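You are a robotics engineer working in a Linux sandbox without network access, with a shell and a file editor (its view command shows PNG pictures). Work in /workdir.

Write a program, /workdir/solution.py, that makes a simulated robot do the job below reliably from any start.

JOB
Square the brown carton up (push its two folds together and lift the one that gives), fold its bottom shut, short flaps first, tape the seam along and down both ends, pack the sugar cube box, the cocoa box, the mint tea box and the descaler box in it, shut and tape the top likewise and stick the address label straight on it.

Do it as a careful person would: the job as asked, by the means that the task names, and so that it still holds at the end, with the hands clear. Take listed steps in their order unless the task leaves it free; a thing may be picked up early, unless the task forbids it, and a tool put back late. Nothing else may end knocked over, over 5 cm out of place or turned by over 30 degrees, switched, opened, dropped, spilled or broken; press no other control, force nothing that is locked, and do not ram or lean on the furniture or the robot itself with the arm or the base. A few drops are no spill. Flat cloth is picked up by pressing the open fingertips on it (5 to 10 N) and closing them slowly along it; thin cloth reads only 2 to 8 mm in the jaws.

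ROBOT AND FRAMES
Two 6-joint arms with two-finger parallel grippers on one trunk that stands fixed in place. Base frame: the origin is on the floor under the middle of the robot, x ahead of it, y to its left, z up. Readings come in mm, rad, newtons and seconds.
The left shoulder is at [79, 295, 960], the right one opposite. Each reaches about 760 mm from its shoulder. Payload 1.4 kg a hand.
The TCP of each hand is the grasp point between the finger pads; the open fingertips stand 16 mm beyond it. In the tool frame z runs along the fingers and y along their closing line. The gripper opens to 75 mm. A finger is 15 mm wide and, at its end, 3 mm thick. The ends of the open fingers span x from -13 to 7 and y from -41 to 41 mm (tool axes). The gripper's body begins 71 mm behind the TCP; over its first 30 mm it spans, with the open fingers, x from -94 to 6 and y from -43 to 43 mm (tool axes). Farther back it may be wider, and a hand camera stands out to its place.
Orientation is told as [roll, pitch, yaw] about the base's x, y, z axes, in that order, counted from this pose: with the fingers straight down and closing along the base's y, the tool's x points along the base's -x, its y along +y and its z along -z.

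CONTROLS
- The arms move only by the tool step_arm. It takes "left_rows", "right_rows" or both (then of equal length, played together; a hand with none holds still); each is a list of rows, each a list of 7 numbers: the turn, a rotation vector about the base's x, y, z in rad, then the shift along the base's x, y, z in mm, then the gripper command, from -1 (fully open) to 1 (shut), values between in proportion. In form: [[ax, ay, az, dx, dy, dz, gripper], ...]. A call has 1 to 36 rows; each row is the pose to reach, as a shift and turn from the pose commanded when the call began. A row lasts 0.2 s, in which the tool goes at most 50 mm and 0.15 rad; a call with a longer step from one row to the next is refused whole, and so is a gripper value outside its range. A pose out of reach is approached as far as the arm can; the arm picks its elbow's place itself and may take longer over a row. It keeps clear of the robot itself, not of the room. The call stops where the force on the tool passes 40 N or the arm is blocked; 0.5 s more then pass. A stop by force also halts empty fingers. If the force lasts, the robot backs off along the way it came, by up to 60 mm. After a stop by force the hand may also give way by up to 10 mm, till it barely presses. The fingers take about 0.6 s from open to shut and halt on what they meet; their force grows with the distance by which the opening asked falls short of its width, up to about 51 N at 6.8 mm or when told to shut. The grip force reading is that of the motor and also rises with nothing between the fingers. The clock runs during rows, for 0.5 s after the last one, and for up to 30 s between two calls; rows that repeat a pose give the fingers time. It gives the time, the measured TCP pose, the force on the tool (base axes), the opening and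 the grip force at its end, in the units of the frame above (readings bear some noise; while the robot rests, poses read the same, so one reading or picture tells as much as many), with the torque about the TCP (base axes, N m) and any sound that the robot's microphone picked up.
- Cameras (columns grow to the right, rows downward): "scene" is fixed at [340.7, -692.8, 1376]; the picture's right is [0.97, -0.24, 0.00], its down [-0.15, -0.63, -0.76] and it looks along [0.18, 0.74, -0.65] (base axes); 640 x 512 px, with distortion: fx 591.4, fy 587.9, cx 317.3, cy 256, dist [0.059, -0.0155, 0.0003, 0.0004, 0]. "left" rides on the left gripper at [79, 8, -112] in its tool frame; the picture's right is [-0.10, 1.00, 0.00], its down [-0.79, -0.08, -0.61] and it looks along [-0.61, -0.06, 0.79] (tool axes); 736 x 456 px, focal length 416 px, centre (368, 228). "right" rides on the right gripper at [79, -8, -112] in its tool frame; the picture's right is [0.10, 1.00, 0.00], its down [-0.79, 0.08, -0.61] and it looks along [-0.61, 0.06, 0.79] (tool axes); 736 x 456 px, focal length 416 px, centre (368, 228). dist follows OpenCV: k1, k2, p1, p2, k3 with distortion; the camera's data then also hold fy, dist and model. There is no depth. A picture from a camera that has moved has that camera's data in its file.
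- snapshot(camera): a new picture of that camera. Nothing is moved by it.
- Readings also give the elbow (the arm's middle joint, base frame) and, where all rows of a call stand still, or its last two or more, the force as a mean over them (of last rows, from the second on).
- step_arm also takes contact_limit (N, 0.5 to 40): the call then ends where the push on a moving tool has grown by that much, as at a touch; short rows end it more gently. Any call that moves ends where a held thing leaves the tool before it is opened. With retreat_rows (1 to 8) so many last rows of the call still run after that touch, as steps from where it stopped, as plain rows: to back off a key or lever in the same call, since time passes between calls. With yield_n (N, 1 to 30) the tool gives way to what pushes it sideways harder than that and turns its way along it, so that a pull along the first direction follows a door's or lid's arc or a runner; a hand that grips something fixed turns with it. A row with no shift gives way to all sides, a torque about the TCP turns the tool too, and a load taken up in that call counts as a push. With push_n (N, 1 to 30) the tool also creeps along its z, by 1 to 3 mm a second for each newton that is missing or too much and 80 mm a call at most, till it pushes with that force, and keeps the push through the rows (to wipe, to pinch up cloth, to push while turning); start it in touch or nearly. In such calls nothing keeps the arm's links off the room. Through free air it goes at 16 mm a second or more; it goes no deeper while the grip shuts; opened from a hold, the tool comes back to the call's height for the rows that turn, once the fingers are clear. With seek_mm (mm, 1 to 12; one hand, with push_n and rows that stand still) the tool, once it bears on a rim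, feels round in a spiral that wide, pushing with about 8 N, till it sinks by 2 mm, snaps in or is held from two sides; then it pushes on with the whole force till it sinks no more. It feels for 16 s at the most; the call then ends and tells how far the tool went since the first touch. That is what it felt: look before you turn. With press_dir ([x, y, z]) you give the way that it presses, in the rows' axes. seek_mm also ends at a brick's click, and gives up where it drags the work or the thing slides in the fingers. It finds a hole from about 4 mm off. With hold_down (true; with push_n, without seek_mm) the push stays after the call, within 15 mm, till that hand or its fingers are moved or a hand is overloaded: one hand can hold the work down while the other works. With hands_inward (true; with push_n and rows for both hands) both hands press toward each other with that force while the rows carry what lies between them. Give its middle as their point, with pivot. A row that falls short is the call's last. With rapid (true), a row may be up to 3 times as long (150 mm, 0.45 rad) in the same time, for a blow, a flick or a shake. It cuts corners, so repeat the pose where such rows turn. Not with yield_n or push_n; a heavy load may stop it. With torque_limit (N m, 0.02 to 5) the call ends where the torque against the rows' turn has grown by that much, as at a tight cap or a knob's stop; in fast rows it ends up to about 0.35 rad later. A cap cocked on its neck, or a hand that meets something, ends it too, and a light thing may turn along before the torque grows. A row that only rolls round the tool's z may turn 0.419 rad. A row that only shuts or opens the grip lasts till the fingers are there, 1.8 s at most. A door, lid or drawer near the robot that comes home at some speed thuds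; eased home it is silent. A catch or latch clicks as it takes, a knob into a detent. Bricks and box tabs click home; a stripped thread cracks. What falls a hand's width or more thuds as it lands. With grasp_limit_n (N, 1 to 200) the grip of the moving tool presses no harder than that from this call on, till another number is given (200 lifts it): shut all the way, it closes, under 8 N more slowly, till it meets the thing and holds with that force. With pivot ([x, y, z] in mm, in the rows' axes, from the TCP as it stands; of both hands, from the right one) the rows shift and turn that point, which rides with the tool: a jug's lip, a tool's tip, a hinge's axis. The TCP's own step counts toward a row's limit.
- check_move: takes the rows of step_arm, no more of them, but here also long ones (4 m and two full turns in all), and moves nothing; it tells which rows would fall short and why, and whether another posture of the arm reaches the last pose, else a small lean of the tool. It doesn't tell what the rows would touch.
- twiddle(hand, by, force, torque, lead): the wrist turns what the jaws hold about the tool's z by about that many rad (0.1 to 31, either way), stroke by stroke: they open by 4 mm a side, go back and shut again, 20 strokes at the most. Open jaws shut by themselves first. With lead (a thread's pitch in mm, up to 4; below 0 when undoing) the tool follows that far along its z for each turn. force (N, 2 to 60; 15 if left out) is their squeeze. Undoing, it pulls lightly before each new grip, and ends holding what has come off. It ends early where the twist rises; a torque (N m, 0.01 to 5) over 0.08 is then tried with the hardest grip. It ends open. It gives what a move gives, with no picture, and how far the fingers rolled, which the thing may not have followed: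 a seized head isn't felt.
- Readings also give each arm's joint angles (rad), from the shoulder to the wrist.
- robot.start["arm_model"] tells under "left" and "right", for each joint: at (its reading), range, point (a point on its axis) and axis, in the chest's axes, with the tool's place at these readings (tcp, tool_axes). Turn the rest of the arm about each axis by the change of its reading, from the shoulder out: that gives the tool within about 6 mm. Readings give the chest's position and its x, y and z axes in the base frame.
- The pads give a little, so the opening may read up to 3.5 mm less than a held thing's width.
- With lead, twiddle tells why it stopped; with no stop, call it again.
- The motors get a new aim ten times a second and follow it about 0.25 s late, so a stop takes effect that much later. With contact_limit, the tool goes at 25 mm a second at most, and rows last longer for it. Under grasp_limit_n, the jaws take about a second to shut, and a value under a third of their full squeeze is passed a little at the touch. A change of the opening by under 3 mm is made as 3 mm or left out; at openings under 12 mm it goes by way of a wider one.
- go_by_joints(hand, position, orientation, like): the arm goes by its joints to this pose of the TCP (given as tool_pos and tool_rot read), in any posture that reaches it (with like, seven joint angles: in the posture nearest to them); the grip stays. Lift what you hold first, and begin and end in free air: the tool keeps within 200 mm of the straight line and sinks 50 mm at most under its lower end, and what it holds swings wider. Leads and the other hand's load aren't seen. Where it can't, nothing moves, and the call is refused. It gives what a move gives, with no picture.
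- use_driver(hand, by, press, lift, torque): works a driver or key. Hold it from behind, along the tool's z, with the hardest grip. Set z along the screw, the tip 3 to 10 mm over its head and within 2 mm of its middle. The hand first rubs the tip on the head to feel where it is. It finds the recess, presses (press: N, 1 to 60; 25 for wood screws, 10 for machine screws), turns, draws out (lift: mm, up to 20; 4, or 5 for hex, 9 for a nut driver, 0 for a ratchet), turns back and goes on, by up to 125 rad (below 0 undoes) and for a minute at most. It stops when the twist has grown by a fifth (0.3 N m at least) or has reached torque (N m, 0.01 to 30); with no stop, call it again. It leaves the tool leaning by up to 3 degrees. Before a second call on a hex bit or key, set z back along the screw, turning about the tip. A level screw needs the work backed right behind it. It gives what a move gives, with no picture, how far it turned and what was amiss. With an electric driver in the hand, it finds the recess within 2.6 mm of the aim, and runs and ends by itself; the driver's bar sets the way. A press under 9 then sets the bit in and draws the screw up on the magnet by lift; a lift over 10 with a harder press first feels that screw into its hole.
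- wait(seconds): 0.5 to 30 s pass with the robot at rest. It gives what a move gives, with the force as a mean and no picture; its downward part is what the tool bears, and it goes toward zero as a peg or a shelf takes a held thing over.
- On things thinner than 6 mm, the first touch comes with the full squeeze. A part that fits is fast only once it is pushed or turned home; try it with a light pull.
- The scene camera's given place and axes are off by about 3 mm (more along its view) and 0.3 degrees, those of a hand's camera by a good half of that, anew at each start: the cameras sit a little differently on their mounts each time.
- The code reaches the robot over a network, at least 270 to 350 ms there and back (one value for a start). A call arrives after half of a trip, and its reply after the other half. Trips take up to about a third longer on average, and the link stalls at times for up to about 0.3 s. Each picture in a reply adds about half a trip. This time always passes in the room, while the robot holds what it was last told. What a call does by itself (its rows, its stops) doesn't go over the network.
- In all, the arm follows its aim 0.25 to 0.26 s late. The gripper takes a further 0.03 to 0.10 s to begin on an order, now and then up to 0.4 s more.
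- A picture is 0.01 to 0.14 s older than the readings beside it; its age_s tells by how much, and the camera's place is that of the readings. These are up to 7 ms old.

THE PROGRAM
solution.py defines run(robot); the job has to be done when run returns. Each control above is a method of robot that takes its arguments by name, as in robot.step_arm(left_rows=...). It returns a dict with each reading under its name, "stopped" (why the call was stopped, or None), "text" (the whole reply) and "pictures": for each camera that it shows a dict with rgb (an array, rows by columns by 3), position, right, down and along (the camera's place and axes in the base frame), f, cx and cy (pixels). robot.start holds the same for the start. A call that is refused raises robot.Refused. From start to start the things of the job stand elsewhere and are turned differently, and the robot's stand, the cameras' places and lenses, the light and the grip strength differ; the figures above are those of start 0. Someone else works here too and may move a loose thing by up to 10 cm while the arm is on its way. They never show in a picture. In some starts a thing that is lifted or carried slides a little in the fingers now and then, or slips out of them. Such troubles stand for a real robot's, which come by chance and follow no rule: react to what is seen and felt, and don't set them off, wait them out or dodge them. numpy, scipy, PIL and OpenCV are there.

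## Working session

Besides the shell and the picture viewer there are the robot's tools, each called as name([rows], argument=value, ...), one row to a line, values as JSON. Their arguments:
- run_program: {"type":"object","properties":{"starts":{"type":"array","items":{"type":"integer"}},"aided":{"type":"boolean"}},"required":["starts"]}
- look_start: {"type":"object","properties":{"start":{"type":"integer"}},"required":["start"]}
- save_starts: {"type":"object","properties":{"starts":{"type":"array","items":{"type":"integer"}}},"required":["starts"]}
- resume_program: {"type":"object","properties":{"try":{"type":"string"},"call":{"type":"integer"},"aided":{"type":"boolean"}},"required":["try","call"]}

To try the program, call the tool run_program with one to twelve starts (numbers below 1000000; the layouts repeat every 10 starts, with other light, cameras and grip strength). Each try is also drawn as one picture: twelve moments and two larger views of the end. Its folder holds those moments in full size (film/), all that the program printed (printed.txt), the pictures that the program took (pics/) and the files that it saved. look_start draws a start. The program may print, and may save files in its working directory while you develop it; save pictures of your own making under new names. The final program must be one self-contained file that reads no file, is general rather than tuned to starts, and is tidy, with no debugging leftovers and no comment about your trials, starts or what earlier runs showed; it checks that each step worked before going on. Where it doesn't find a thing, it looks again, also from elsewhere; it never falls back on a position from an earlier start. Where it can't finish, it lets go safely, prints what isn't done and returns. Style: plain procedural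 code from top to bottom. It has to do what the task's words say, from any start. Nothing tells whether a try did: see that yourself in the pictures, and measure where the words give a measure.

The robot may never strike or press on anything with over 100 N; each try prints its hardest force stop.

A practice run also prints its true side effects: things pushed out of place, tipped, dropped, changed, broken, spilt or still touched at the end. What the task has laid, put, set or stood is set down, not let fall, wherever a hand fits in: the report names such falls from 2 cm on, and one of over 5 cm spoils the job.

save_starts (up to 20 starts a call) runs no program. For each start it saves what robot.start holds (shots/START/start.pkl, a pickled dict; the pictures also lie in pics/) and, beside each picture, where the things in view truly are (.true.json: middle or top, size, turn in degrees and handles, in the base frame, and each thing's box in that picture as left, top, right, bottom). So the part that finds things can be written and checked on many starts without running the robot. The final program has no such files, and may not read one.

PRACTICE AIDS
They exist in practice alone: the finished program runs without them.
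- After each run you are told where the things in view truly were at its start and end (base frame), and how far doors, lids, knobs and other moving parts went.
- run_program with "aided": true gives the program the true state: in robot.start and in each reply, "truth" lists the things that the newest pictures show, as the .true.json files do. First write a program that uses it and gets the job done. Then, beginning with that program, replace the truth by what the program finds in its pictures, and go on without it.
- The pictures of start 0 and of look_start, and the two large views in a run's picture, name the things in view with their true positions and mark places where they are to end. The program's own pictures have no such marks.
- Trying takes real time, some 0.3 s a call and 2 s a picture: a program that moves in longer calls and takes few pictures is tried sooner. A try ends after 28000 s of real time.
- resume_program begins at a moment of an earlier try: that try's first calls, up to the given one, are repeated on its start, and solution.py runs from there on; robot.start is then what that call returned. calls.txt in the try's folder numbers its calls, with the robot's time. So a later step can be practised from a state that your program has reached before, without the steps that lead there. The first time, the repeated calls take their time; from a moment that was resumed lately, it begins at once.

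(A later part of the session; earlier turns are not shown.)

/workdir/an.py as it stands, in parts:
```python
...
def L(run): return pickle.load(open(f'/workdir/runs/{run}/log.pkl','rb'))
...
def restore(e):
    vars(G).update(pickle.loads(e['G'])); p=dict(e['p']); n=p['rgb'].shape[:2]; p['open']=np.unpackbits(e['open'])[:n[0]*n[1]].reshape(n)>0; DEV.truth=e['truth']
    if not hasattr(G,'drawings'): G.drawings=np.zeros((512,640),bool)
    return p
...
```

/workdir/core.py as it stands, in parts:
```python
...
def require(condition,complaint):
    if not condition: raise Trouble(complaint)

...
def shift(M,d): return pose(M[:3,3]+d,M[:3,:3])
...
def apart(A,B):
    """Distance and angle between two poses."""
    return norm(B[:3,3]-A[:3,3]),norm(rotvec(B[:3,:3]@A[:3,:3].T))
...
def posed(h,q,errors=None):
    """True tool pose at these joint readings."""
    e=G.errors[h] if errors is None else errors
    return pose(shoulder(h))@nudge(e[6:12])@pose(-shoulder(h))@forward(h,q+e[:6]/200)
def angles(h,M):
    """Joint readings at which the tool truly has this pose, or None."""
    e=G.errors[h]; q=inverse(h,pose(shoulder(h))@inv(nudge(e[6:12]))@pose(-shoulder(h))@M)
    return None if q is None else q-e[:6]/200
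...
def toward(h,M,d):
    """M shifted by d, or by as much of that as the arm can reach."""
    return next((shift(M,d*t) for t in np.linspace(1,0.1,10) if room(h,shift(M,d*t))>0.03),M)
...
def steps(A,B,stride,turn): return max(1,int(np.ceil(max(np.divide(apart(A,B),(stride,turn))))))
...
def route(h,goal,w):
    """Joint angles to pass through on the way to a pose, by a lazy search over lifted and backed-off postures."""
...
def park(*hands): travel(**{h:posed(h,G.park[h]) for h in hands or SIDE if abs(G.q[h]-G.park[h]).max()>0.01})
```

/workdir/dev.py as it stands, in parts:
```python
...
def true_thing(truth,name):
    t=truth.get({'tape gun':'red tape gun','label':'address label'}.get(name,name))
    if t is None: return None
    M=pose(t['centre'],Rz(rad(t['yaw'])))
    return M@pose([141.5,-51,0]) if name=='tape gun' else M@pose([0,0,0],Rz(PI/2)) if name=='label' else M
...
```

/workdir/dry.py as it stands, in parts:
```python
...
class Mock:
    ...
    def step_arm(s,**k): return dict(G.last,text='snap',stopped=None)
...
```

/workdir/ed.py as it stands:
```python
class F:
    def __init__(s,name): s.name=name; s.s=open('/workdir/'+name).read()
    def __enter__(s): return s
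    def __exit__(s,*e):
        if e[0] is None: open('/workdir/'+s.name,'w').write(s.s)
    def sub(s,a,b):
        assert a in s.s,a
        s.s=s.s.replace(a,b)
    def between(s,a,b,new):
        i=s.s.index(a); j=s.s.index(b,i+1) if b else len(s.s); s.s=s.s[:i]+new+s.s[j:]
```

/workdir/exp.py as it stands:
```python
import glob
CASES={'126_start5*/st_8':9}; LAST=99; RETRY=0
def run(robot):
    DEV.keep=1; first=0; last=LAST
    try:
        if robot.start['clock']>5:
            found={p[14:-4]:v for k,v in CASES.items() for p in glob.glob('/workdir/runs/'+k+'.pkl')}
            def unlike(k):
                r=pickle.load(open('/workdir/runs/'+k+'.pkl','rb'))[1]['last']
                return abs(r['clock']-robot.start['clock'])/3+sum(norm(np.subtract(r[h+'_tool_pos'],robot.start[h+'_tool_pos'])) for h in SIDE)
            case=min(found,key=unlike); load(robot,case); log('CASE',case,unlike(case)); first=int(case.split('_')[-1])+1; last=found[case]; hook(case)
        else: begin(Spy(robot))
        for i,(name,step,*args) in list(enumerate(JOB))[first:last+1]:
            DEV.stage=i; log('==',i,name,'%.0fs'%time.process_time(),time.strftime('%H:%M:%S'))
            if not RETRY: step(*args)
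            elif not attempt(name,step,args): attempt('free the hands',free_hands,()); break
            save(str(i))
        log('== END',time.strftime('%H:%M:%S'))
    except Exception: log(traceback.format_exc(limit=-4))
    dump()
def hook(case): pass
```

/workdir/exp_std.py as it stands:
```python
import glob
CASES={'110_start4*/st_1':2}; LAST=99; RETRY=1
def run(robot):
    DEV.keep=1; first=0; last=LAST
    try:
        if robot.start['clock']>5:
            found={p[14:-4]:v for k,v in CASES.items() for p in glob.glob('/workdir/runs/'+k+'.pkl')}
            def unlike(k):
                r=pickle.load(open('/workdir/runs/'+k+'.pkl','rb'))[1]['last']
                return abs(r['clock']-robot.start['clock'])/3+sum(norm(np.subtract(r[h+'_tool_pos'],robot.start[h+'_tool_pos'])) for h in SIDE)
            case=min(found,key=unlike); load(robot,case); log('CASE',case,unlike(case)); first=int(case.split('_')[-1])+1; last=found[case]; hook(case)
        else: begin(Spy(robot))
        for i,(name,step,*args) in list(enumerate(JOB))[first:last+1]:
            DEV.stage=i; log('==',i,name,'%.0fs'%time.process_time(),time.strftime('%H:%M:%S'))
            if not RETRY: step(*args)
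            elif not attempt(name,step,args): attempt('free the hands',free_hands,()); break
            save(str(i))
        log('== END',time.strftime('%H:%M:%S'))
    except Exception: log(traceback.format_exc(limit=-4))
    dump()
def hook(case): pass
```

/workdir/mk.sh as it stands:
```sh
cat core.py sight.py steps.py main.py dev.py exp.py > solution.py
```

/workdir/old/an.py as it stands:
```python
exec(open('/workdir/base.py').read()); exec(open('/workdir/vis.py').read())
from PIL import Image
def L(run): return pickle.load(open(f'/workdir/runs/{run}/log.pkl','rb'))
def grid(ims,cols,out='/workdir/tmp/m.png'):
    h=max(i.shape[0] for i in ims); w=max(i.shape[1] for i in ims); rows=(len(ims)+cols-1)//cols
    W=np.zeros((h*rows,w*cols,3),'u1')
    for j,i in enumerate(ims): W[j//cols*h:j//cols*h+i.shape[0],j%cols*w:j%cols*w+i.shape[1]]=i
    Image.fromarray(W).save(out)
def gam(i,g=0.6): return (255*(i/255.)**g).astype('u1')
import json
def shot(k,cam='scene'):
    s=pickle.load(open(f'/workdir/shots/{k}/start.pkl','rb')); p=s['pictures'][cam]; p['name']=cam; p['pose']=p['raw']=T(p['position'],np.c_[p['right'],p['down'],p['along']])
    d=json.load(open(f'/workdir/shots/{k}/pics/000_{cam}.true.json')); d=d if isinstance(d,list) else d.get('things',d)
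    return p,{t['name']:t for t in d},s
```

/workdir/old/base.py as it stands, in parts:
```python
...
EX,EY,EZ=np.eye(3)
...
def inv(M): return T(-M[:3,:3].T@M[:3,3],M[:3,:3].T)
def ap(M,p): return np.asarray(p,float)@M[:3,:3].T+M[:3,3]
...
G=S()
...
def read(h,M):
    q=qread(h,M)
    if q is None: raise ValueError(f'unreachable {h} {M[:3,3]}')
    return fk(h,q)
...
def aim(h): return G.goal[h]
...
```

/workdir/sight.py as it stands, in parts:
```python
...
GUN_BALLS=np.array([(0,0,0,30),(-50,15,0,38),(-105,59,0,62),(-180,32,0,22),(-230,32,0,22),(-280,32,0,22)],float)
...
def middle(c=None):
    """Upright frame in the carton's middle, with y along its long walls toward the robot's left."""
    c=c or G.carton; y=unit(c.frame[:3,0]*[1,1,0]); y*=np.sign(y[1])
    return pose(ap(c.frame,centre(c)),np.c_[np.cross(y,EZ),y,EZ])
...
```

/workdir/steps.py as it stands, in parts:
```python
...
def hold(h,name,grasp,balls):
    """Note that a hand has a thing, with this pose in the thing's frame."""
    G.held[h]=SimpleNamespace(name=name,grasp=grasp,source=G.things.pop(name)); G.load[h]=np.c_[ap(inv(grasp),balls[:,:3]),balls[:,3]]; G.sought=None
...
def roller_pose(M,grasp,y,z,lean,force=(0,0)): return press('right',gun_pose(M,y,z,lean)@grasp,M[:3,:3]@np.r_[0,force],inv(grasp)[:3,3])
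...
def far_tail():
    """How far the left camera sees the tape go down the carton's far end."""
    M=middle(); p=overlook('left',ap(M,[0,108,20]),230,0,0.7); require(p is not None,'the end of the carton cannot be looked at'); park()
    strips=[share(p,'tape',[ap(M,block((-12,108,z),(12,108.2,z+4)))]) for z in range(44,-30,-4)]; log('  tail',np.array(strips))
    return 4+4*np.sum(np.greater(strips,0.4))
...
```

View /workdir/tmp/m.png

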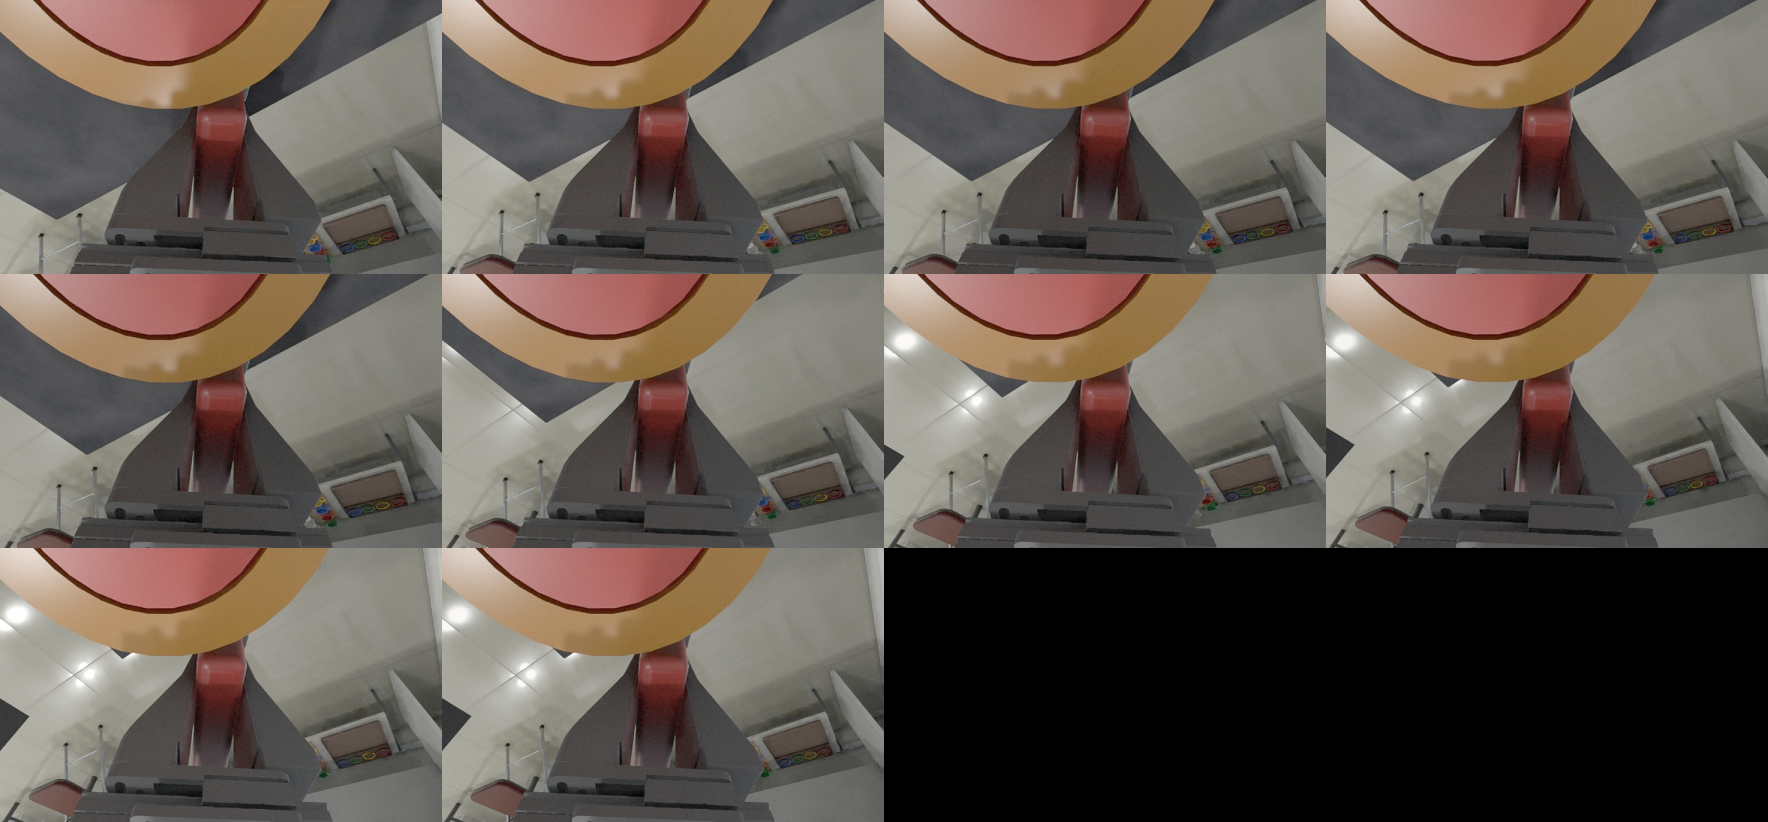

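```bash
cd /workdir; grep -n "def inspect" -A14 sight.py; cat > t6.py <<'E'
exec(open('an.py').read())
import sys
run,n,tries=sys.argv[1],int(sys.argv[2]),int(sys.argv[3])
e=[e for e in L(run) if e['n']<=n and e['p']['name']=='right'][-1]; restore(e); print(e['n'],G.tries)
T=true_thing(e['truth'],'tape gun'); G.things['tape gun']=T; P=shift(T@TAPE_GRASP,EZ*40); G.aim['right']=P; G.q['right']=angles('right',P); G.last=dict(G.last); G.last['right_gripper_width']=21.8
hold('right','tape gun',TAPE_GRASP,GUN_BALLS); M=middle(); goal=toward('right',roller_pose(M,TAPE_GRASP,-140,60,0),EZ*45)
way=route('right',goal,21.8); print(way.round(2).tolist())
for a,b in zip(way,way[1:]):
    h='right'; leg=[posed(h,a),posed(h,b)]
    while max(steps(A,B,42,0.13) for A,B in zip(leg,leg[1:]))>1: leg=[posed(h,q) for q in np.linspace(a,b,len(leg)+1+len(leg)//6)]
    for A,B in zip(leg,leg[1:]):
        g=B@inv(TAPE_GRASP); print(B[:3,3],np.round(apart(A,B),2).tolist(),'roller',g[:3,3],'end',ap(g,[-295,32,0]),'q',np.round(angles(h,B),2).tolist())
    print()
E
python3 t6.py 126_start51 294 1; python3 t6.py 103_start30 619 2
```

```text
286:def inspect(name,h,point,distance):
287-    """Take a thing's place anew from a hand's camera that looks at a point of it."""
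288-    for _ in range(3):
289-        before=G.things[name]; p=overlook(h,ap(before,point),distance); require(p is not None,f'the {name} is out of reach')
290-        M=locate(name,[p],before,60,0.45)
291-        if M is None: park(h); find(name); continue
292-        G.things[name]=M; compare(name)
293-        if norm(ap(M,point)-ap(before,point))<40: return
294-    raise Trouble(f'the {name} is not to be seen from near')
295-def see_carton(*states,span=130,retreat=True):
296-    """Find the carton, which is in one of these states. Where it is hidden and the arms may retreat, look again and from elsewhere."""
297-    def judge(pictures):
298-        fit=max((fit_carton(pictures,c,span,not retreat) for c in states),key=lambda fit: fit.cover+2e4*fit.agree)
299-        if fit.good: G.carton=fit.carton; compare('carton')
300-        return fit.good
284 1
  route right 2 10 lack 0 
[[-0.39, 0.86, 1.28, 1.03, 1.55, 1.93], [-0.31, 0.74, 1.08, 0.96, 1.32, 1.46], [-0.14, 0.62, 0.94, 0.43, 0.85, 0.52], [-0.06, 0.5, 1.22, -0.12, 0.62, 0.05]]
[ 521.1 -427.8  829. ] [23.26, 0.1] roller [ 657.  -291.9  846.2] end [ 460.4 -513.7  831.2] q [-0.38, 0.84, 1.25, 1.02, 1.52, 1.86]
[ 534.3 -420.2  846.7] [23.34, 0.1] roller [ 657.1 -273.8  872.9] end [ 480.7 -510.7  844.8] q [-0.37, 0.82, 1.23, 1.01, 1.48, 1.8]
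[ 546.3 -412.1  865.1] [23.4, 0.11] roller [ 654.7 -256.2  899. ] end [ 500.7 -506.8  859.9] q [-0.36, 0.81, 1.2, 1.0, 1.45, 1.73]
[ 557.3 -403.8  884. ] [23.44, 0.11] roller [ 649.7 -239.3  924.2] end [ 520.2 -502.   876.4] q [-0.35, 0.79, 1.17, 0.99, 1.42, 1.66]
[ 567.1 -395.2  903.5] [23.47, 0.11] roller [ 642.5 -223.3  948.1] end [ 539.  -496.2  894.3] q [-0.33, 0.77, 1.14, 0.98, 1.38, 1.59]
[ 575.8 -386.3  923.4] [23.48, 0.11] roller [ 633.2 -208.3  970.7] end [ 557.1 -489.4  913.7] q [-0.32, 0.75, 1.11, 0.97, 1.35, 1.53]
[ 583.4 -377.1  943.7] [23.47, 0.11] roller [ 622.  -194.4  991.8] end [ 574.1 -481.6  934.5] q [-0.31, 0.74, 1.08, 0.96, 1.32, 1.46]

[ 591.7 -368.4  955.6] [16.96, 0.11] roller [ 611.3 -182.3 1002.5] end [ 591.9 -473.4  948. ] q [-0.3, 0.73, 1.07, 0.92, 1.28, 1.39]
[ 599.3 -359.6  967.8] [16.89, 0.11] roller [ 599.9 -171.7 1011.4] end [ 608.9 -464.3  962.8] q [-0.29, 0.72, 1.06, 0.88, 1.25, 1.33]
[ 606.3 -350.8  980.3] [16.81, 0.11] roller [ 588.1 -162.6 1018.6] end [ 624.8 -454.4  978.8] q [-0.27, 0.71, 1.05, 0.85, 1.22, 1.26]
[ 612.6 -341.9  993. ] [16.74, 0.11] roller [ 576.3 -155.  1024.1] end [ 639.6 -443.6  996.1] q [-0.26, 0.7, 1.04, 0.81, 1.19, 1.19]
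[ 618.3 -333.  1005.9] [16.67, 0.12] roller [ 564.8 -149.  1027.9] end [ 653.  -432.  1014.4] q [-0.25, 0.7, 1.03, 0.77, 1.15, 1.12]
[ 623.4 -324.1 1019. ] [16.61, 0.12] roller [ 553.9 -144.5 1030.1] end [ 665.  -419.6 1033.7] q [-0.24, 0.69, 1.02, 0.73, 1.12, 1.06]
[ 627.8 -315.2 1032.3] [16.56, 0.12] roller [ 544.1 -141.4 1030.9] end [ 675.4 -406.6 1053.9] q [-0.23, 0.68, 1.01, 0.69, 1.09, 0.99]
[ 631.7 -306.3 1045.7] [16.53, 0.12] roller [ 535.5 -139.8 1030.4] end [ 684.  -392.8 1074.8] q [-0.22, 0.67, 1.0, 0.66, 1.05, 0.92]
[ 635.  -297.5 1059.2] [16.51, 0.12] roller [ 528.5 -139.5 1028.9] end [ 690.9 -378.6 1096.2] q [-0.2, 0.66, 0.99, 0.62, 1.02, 0.86]
[ 637.7 -288.6 1072.9] [16.51, 0.12] roller [ 523.2 -140.4 1026.7] end [ 695.8 -363.8 1118.1] q [-0.19, 0.66, 0.98, 0.58, 0.99, 0.79]
[ 639.8 -279.8 1086.7] [16.52, 0.12] roller [ 520.  -142.3 1024. ] end [ 698.8 -348.7 1140.1] q [-0.18, 0.65, 0.97, 0.54, 0.95, 0.72]
[ 641.5 -271.  1100.6] [16.56, 0.12] roller [ 518.9 -145.  1021.2] end [ 699.8 -333.2 1162.3] q [-0.17, 0.64, 0.96, 0.5, 0.92, 0.66]
[ 642.5 -262.3 1114.7] [16.62, 0.12] roller [ 520.  -148.5 1018.5] end [ 698.8 -317.6 1184.3] q [-0.16, 0.63, 0.95, 0.46, 0.89, 0.59]
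[ 643.1 -253.5 1128.9] [16.7, 0.12] roller [ 523.3 -152.5 1016.4] end [ 695.9 -301.8 1206. ] q [-0.14, 0.62, 0.94, 0.43, 0.85, 0.52]

[ 643.3 -244.8 1134.8] [10.52, 0.12] roller [ 529.2 -156.8 1006.7] end [ 691.3 -286.2 1218.9] q [-0.13, 0.61, 0.98, 0.35, 0.82, 0.45]
[ 643.  -236.1 1140.8] [10.57, 0.12] roller [ 537.2 -161.1  998. ] end [ 684.7 -270.6 1231.1] q [-0.12, 0.59, 1.02, 0.27, 0.79, 0.39]
[ 642.  -227.5 1146.9] [10.66, 0.12] roller [ 547.1 -165.4  990.9] end [ 676.2 -255.2 1242.5] q [-0.11, 0.57, 1.06, 0.19, 0.76, 0.32]
[ 640.2 -218.8 1153.1] [10.79, 0.12] roller [ 558.7 -169.3  985.4] end [ 665.9 -240.2 1252.9] q [-0.1, 0.55, 1.1, 0.11, 0.72, 0.25]
[ 637.8 -210.1 1159.3] [10.96, 0.12] roller [ 571.8 -172.7  982. ] end [ 654.  -225.6 1262.2] q [-0.08, 0.54, 1.14, 0.03, 0.69, 0.19]
[ 634.6 -201.5 1165.6] [11.17, 0.12] roller [ 586.  -175.5  980.8] end [ 640.5 -211.5 1270.2] q [-0.07, 0.52, 1.18, -0.04, 0.66, 0.12]
[ 630.6 -192.9 1172. ] [11.42, 0.13] roller [ 601.1 -177.5  982. ] end [ 625.7 -197.9 1277. ] q [-0.06, 0.5, 1.22, -0.12, 0.62, 0.05]

608 2
  route right 1 3 lack 0 
[[-0.5, 1.01, 0.98, 1.16, 1.54, 1.8], [-0.22, 0.21, 1.59, 0.31, 1.46, 0.91], [-0.12, 0.47, 1.56, -0.44, 0.61, 0.01]]
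[ 528.3 -496.3  829.5] [21.87, 0.11] roller [ 668.3 -364.2  842.2] end [ 464.9 -580.1  834.6] q [-0.48, 0.96, 1.03, 1.1, 1.53, 1.74]
[ 538.3 -488.5  847.4] [21.93, 0.11] roller [ 665.7 -344.7  864. ] end [ 481.8 -577.2  851.7] q [-0.46, 0.9, 1.07, 1.04, 1.53, 1.68]
[ 547.3 -480.2  865.7] [21.97, 0.11] roller [ 661.  -325.5  884.3] end [ 498.1 -573.1  870. ] q [-0.44, 0.84, 1.11, 0.98, 1.52, 1.61]
[ 555.1 -471.3  884.2] [22.01, 0.11] roller [ 654.4 -307.   903. ] end [ 513.6 -567.9  889.6] q [-0.42, 0.79, 1.16, 0.92, 1.52, 1.55]
[ 561.9 -462.   903. ] [22.03, 0.11] roller [ 646.1 -289.3  920. ] end [ 528.  -561.4  910.5] q [-0.4, 0.73, 1.2, 0.86, 1.51, 1.48]
[ 567.6 -452.3  922. ] [22.05, 0.11] roller [ 636.5 -272.7  935.2] end [ 541.3 -553.7  932.4] q [-0.38, 0.67, 1.25, 0.8, 1.51, 1.42]
[ 572.1 -442.3  941.1] [22.06, 0.11] roller [ 625.9 -257.3  948.8] end [ 553.1 -544.8  955.3] q [-0.36, 0.61, 1.29, 0.74, 1.5, 1.35]
[ 575.4 -432.   960.3] [22.06, 0.11] roller [ 614.5 -243.1  960.8] end [ 563.4 -534.8  979.1] q [-0.34, 0.56, 1.33, 0.68, 1.5, 1.29]
[ 577.7 -421.5  979.6] [22.06, 0.11] roller [ 602.7 -230.4  971.3] end [ 572.  -523.8 1003.7] q [-0.32, 0.5, 1.38, 0.62, 1.49, 1.23]
[ 578.7 -410.8  998.8] [22.07, 0.11] roller [ 590.7 -219.2  980.3] end [ 578.7 -511.7 1028.8] q [-0.3, 0.44, 1.42, 0.56, 1.49, 1.16]
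[ 578.6 -400.  1018.1] [22.07, 0.11] roller [ 578.9 -209.5  988.1] end [ 583.5 -498.6 1054.4] q [-0.28, 0.38, 1.46, 0.5, 1.48, 1.1]
[ 577.4 -389.2 1037.3] [22.07, 0.11] roller [ 567.4 -201.3  994.8] end [ 586.2 -484.8 1080.3] q [-0.26, 0.33, 1.51, 0.43, 1.47, 1.03]
[ 575.  -378.3 1056.4] [22.08, 0.11] roller [ 556.4 -194.6 1000.6] end [ 586.7 -470.3 1106.3] q [-0.24, 0.27, 1.55, 0.37, 1.47, 0.97]
[ 571.4 -367.6 1075.4] [22.1, 0.11] roller [ 546.2 -189.4 1005.9] end [ 584.9 -455.1 1132.2] q [-0.22, 0.21, 1.59, 0.31, 1.46, 0.91]

[ 579.9 -357.2 1077.3] [13.55, 0.11] roller [ 541.4 -184.5 1000.4] end [ 599.1 -441.2 1137.7] q [-0.22, 0.23, 1.59, 0.26, 1.4, 0.84]
[ 587.6 -346.8 1079.3] [13.06, 0.11] roller [ 537.1 -181.3  994.1] end [ 611.6 -426.5 1143.7] q [-0.21, 0.25, 1.59, 0.21, 1.34, 0.78]
[ 594.5 -336.6 1081.3] [12.57, 0.11] roller [ 533.7 -179.7  987. ] end [ 622.4 -411.1 1150.2] q [-0.2, 0.27, 1.59, 0.15, 1.28, 0.71]
[ 600.7 -326.4 1083.4] [12.11, 0.11] roller [ 531.5 -179.6  979.2] end [ 631.4 -395.3 1156.8] q [-0.19, 0.28, 1.58, 0.1, 1.22, 0.65]
[ 606.3 -316.3 1085.5] [11.66, 0.11] roller [ 530.6 -180.7  971. ] end [ 638.6 -379.  1163.5] q [-0.19, 0.3, 1.58, 0.04, 1.16, 0.58]
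[ 611.  -306.4 1087.5] [11.23, 0.11] roller [ 531.2 -183.   962.5] end [ 643.9 -362.5 1170.2] q [-0.18, 0.32, 1.58, -0.01, 1.1, 0.52]
[ 615.2 -296.5 1089.4] [10.82, 0.11] roller [ 533.5 -186.2  953.9] end [ 647.3 -345.8 1176.7] q [-0.17, 0.34, 1.58, -0.06, 1.04, 0.46]
[ 618.6 -286.9 1091.2] [10.44, 0.11] roller [ 537.5 -190.2  945.3] end [ 648.7 -329.2 1182.8] q [-0.16, 0.36, 1.57, -0.12, 0.98, 0.39]
[ 621.4 -277.3 1092.9] [10.09, 0.11] roller [ 543.3 -194.5  937.2] end [ 648.3 -312.6 1188.3] q [-0.16, 0.37, 1.57, -0.17, 0.92, 0.33]
[ 623.5 -267.9 1094.5] [9.77, 0.12] roller [ 551.  -199.1  929.5] end [ 646.  -296.3 1193.3] q [-0.15, 0.39, 1.57, -0.23, 0.85, 0.26]
[ 624.9 -258.6 1095.9] [9.48, 0.12] roller [ 560.3 -203.6  922.7] end [ 641.9 -280.5 1197.4] q [-0.14, 0.41, 1.56, -0.28, 0.79, 0.2]
[ 625.8 -249.5 1097. ] [9.23, 0.12] roller [ 571.2 -207.8  916.8] end [ 636.2 -265.1 1200.6] q [-0.13, 0.43, 1.56, -0.33, 0.73, 0.14]
[ 626.  -240.6 1098. ] [9.01, 0.12] roller [ 583.5 -211.6  912.1] end [ 629.  -250.4 1202.7] q [-0.13, 0.45, 1.56, -0.39, 0.67, 0.07]
[ 625.5 -231.8 1098.7] [8.84, 0.12] roller [ 597.1 -214.5  908.7] end [ 620.3 -236.5 1203.7] q [-0.12, 0.47, 1.56, -0.44, 0.61, 0.01]
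```

```bash
cd /workdir; cat > solution.py <<'E'
import numpy as np
def run(robot):
    def show(r,t): print(t,r['clock'],r['right_tool_pos'],r['right_gripper_width'],r['right_grasp_force'],r['right_wrist_force'],r['right_wrist_torque'],r['stopped'],r['text'].partition('heard:')[2][:30])
    show(robot.start,'start'); robot.snapshot(camera='right')
    r=robot.step_arm(right_rows=[[0,0,0,0,0,48*k,1] for k in (1,2,2)]); show(r,'lift'); robot.snapshot(camera='right')
    for i in range(2):
        r=robot.step_arm(right_rows=[[0,0,0,0,0,-45*k,1] for k in (1,0,1,0,1,1,0,0)]); show(r,'shake'); robot.snapshot(camera='right')
    for i in range(2):
        r=robot.step_arm(right_rows=[[0.1*k,-0.09*k,0,10*k,10*k,44*k,1] for k in (1,2,3,3,2,1,0,0)]); show(r,'swing'); robot.snapshot(camera='right')
    for i in range(2):
        r=robot.step_arm(right_rows=[[0,0,0.14*k,-30*k,30*k,0,1] for k in (1,2,1,0,1,0,0)]); show(r,'side'); robot.snapshot(camera='right')
E
```

```text
(no output)
```

resume_program(try="126_start51", call=294, aided=false)

```text
start 51: the program ran to its end; ended at 817 s after 15 calls; force stops 0; side effects: parcel gun is still touched; picture: runs/141_start51/film.png
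truly, at the start (base frame, mm): sugar cube box middle [404.0, 217.0, 768.0], turned -25.0 degrees; brown carton inside top [485.0, 19.0, 828.0], turned -111.0 degrees; cocoa box middle [395.0, 318.0, 770.0], turned 11.0 degrees; mint tea box middle [541.0, 225.0, 770.0], turned 28.0 degrees; descaler box middle [549.0, 333.0, 765.0], turned -4.0 degrees; address label middle [646.0, 282.0, 825.0], turned -89.0 degrees; brown carton back bottom flap middle [390.0, -106.0, 761.0], turned to 0.0 degrees (shut 90.0, open 0.0); brown carton right bottom flap middle [383.0, -135.0, 754.0], turned to -0.0 degrees (shut 90.0, open 0.0); brown carton front bottom flap middle [443.0, 34.0, 752.0], turned to 0.0 degrees (shut 90.0, open 0.0); brown carton left bottom flap middle [458.0, 61.0, 758.0], turned to 0.0 degrees (shut 90.0, open 0.0); brown carton back wall middle [473.0, -137.0, 761.0], turned to 178.0 degrees (shut 90.0, open 0.0); brown carton right wall middle [463.0, -166.0, 754.0], turned to 2.0 degrees (shut 90.0, open 0.0); brown carton left wall middle [537.0, 31.0, 758.0], turned to 2.0 degrees (shut 90.0, open 0.0); brown carton back top flap middle [556.0, -169.0, 761.0], turned to 0.0 degrees (shut 90.0, open 0.0); brown carton right top flap middle [542.0, -196.0, 754.0], turned to -0.0 degrees (shut 90.0, open 0.0); brown carton front top flap middle [610.0, -29.0, 752.0], turned to 0.0 degrees (shut 90.0, open 0.0)
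truly, at the end (base frame, mm): brown carton middle [441.0, -144.0, 876.0], turned -40.0 degrees; sugar cube box middle [404.0, 217.0, 768.0], turned -25.0 degrees; brown carton inside top [490.0, -85.0, 921.0], turned -40.0 degrees; cocoa box middle [395.0, 318.0, 770.0], turned 11.0 degrees; mint tea box middle [541.0, 225.0, 770.0], turned 28.0 degrees; descaler box middle [549.0, 333.0, 765.0], turned -4.0 degrees; address label middle [646.0, 282.0, 825.0], turned -89.0 degrees; red tape gun middle [543.0, -366.0, 1023.0], turned 52.0 degrees; brown carton right wall middle [575.0, -156.0, 876.0], turned to 87.4 degrees (shut 90.0, open 0.0); brown carton right bottom flap middle [547.0, -130.0, 917.0], turned to 98.7 degrees (shut 90.0, open 0.0); brown carton front bottom flap middle [465.0, -115.0, 927.0], turned to 90.4 degrees (shut 90.0, open 0.0); teal t-shirt middle [488.0, 592.0, 799.0], its own corners (two of the hem, then the upper outer ends) [[495.0, 500.0, 758.0], [470.0, 603.0, 757.0], [612.0, 512.0, 767.0], [428.0, 525.0, 756.0]], the middle of its top edge [519.0, 701.0, 759.0], 12% lying open; brown carton back bottom flap middle [520.0, -60.0, 927.0], turned to 90.5 degrees (shut 90.0, open 0.0); kit crate middle [510.0, 601.0, 792.0], turned 0.0 degrees; brown carton left bottom flap middle [439.0, -44.0, 918.0], turned to 98.2 degrees (shut 90.0, open 0.0); brown carton back wall middle [544.0, -30.0, 876.0], turned to 92.6 degrees (shut 90.0, open 0.0)
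truly, parts that move: brown carton back bottom flap turns from 90 (shut) to 0 (open) degrees: 0 at the start, 0 to 90.5 on the way, 90.5 at the end; brown carton right bottom flap turns from 90 (shut) to 0 (open) degrees: -0 at the start, -0 to 98.7 on the way, 98.7 at the end; brown carton front bottom flap turns from 90 (shut) to 0 (open) degrees: 0 at the start, 0 to 90.4 on the way, 90.4 at the end; brown carton left bottom flap turns from 90 (shut) to 0 (open) degrees: 0 at the start, 0 to 98.2 on the way, 98.2 at the end; brown carton back wall turns from 90 (shut) to 0 (open) degrees: 178 at the start, 92.6 to 178 on the way, 92.6 at the end; brown carton right wall turns from 90 (shut) to 0 (open) degrees: 2 at the start, 2 to 87.4 on the way, 87.4 at the end; brown carton left wall turns from 90 (shut) to 0 (open) degrees: 2 at the start, 2 to 2 on the way, 2 at the end; brown carton back top flap turns from 90 (shut) to 0 (open) degrees: 0 at the start, 0 to 0 on the way, 0 at the end
start 798.9 [510.8, -432.2, 807.1] 21.8 50.2 [4.0, -1.8, -6.1] [-0.3, 0.08, 0.01] None 
lift 800.9 [517.1, -435.8, 901.2] 21.8 49.5 [4.9, -1.9, -5.1] [-0.3, 0.07, -0.02] None 
shake 804.0 [517.4, -434.6, 909.9] 21.8 50.0 [-2.0, 1.2, -5.7] [-0.28, 0.06, -0.04] None 
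shake 807.0 [519.4, -435.9, 913.3] 21.8 49.9 [-2.1, 1.0, -5.5] [-0.29, 0.05, -0.02] None 
swing 808.8 [534.1, -417.1, 970.6] 21.8 50.0 [0.1, 0.6, -7.0] [-0.3, 0.07, 0.0] None 
swing 810.5 [535.6, -415.3, 982.5] 21.8 49.9 [3.8, -1.4, -4.0] [-0.31, 0.11, -0.02] None 
side 813.3 [535.7, -412.8, 1003.6] 21.8 49.8 [-5.2, 1.9, -5.6] [-0.26, 0.06, 0.04] None 
side 816.2 [535.5, -412.4, 1003.7] 21.8 50.5 [-0.3, 0.1, -4.5] [-0.24, 0.08, 0.03] None
```

```bash
cd /workdir; cp exp_std.py exp.py; sh mk.sh; cat dryall.sh; head -c 2500 dry.py
```

```text
(python3 dry.py 0 1 2 3 4 -a > tmp/d1.txt 2>&1 &  python3 dry.py 5 6 7 8 9 -a > tmp/d2.txt 2>&1; wait); cat tmp/d1.txt tmp/d2.txt | tr -s ' ' | sed 's/\. /,/g' | sed "s/\['arms -6.82 L\[-2,75,14.\] R\[ -2,-75,14.\]'\]//" | grep -v -e "-> \[[^]]*\] [0-9]* [0-9]*s *$" -e "${1:-nothing}" | cut -c1-190
import os,sys,json,glob
os.makedirs('/workdir/tmp/dry',exist_ok=True)
for f in ('core','sight','steps','main','dev'): exec(compile(open(f'/workdir/{f}.py').read(),f'/workdir/{f}.py','exec'))
os.chdir('/workdir/tmp/dry')
V='-v' in sys.argv; NOTES=[]
def log(*a):
    s=' '.join(map(str,a))
    if V: print(s)
    if 'best of' in s and float(s.split()[3])<0.6 and 'fold_lean' not in s or 'lack' in s and 'gap' in s and float(s.split()[-3])<12: NOTES.append(s.strip().replace('best of rated ','').split('.<')[0])
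def layout(k):
    T={}
    for s in range(k,50,10):
        for f in glob.glob(f'/workdir/shots/{s}/pics/*.true.json'):
            d=json.load(open(f)); d=d if isinstance(d,list) else d.get('things',d)
            for t in d: T[t['name']]=t
    return T
def leaflet(k,name='leaflet'):
    path=f'/workdir/tmp/dry/{name}{k}.npy'
    for j in range(k,50,10):
        if os.path.exists(path): break
        s=pickle.load(open(f'/workdir/shots/{j}/start.pkl','rb')); G.last=s; G.robot=SimpleNamespace(snapshot=lambda camera: s); p=real_snap('scene')
        balance(p,G.carton); M=locate(name,[p],pose([*USUAL[name][0],TABLE]),*USUAL[name][1:])
        if M is not None: np.save(path,M)
    if not os.path.exists(path): print('MISSING',k,name); return {2:pose([614,269,825],Rz(0))}[k]
    return np.load(path)
real_snap,real_play,real_require=snap,play,require
real_press=press; PLAIN={}
def press(h,M,force,point=TIP):
    P=real_press(h,M,force,point); PLAIN[P.tobytes()]=M; return P
real_move=move
def move(stride,turn=None,hold=0,openings={},**goals):
    goals={h:way if isinstance(way,list) else [way] for h,way in goals.items()}
    line=sys._getframe(1).f_lineno
    for h,way in goals.items(): worst('room',room(h,*way),h+f' pressed line {line} #{np.argmin([room(h,M) for M in way])}')
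    return real_move(stride,turn,hold,openings,**{h:[P if G.held[h] and h=='right' else PLAIN.get(P.tobytes(),P) for P in way] for h,way in goals.items()})
class Mock:
    Refused=KeyError; start=None
    def step_arm(s,**k): return dict(G.last,text='snap',stopped=None)
    def wait(s,seconds): return G.last
def here(h): return G.aim[h]
def joints(h): return G.q[h]
def width(h): return G.opening[h]
def snap(name): return dict(open=np.zeros((2,2),bool))
def settle(*a,**k): pass
def spot(*a): pass
def share(*a): return 1.
def listen(): return 'rip'
def sight_gun(): return G.held['right'].grasp
def inspect(name,h,point,distance): overlook(h,ap(G.things[name],point),distance)
def find(*a): pa
```

```bash
cd /workdir; python3 - <<'E'
from ed import F
with F('steps.py') as f:
    f.sub("230,0,0.7); require(p is not None,'the end of the carton cannot be looked at'); park()\n","230,0,0.7); park()\n    if p is None: return 0\n")
E
sh mk.sh; python3 -c "import ast;ast.parse(open('solution.py').read())"; grep -n "def overlook" -A14 sight.py
```

```text
259:def overlook(h,target,distance,aside=0.,elevation=1.15):
260-    """A picture of the target from a free pose of a hand, or None where there is none."""
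261-    things=obstacles(); heading=azimuth(target-shoulder(h))+aside
262-    ways=product(np.arange(-1.2,1.21,0.3),np.arange(-0.45,0.31,0.15),(1,1.2,0.85,1.45))
263-    for turn,rise,scale in sorted(ways,key=lambda way: abs(way[0])*0.4+abs(way[1])+abs(way[2]-1)):
264-        M=looking(h,target,heading+turn,elevation+rise,distance*scale)
265-        if room(h,M)>0.1 and M[0,3]>180 and M[2,3]>TABLE+120 and clearances(h,angles(h,M),75,things).min()>25:
266-            travel(**{h:M},openings={h:75}); return snap(h)
267-    return None
268-def glances(h,target,distance):
269-    """Pictures of the surroundings of a place, each from elsewhere."""
270-    for offset,aside,scale in(((0,0),0,1),((0,0),0.7,1.3),((80,0),-0.7,1.3),((-80,80),0,1.3),((-80,-80),0,1.3),((80,80),0,1.3)):
271-        p=overlook(h,target+np.r_[offset,0],distance*scale,aside)
272-        if p is not None: yield p
273-def find(name,scene=None):
```

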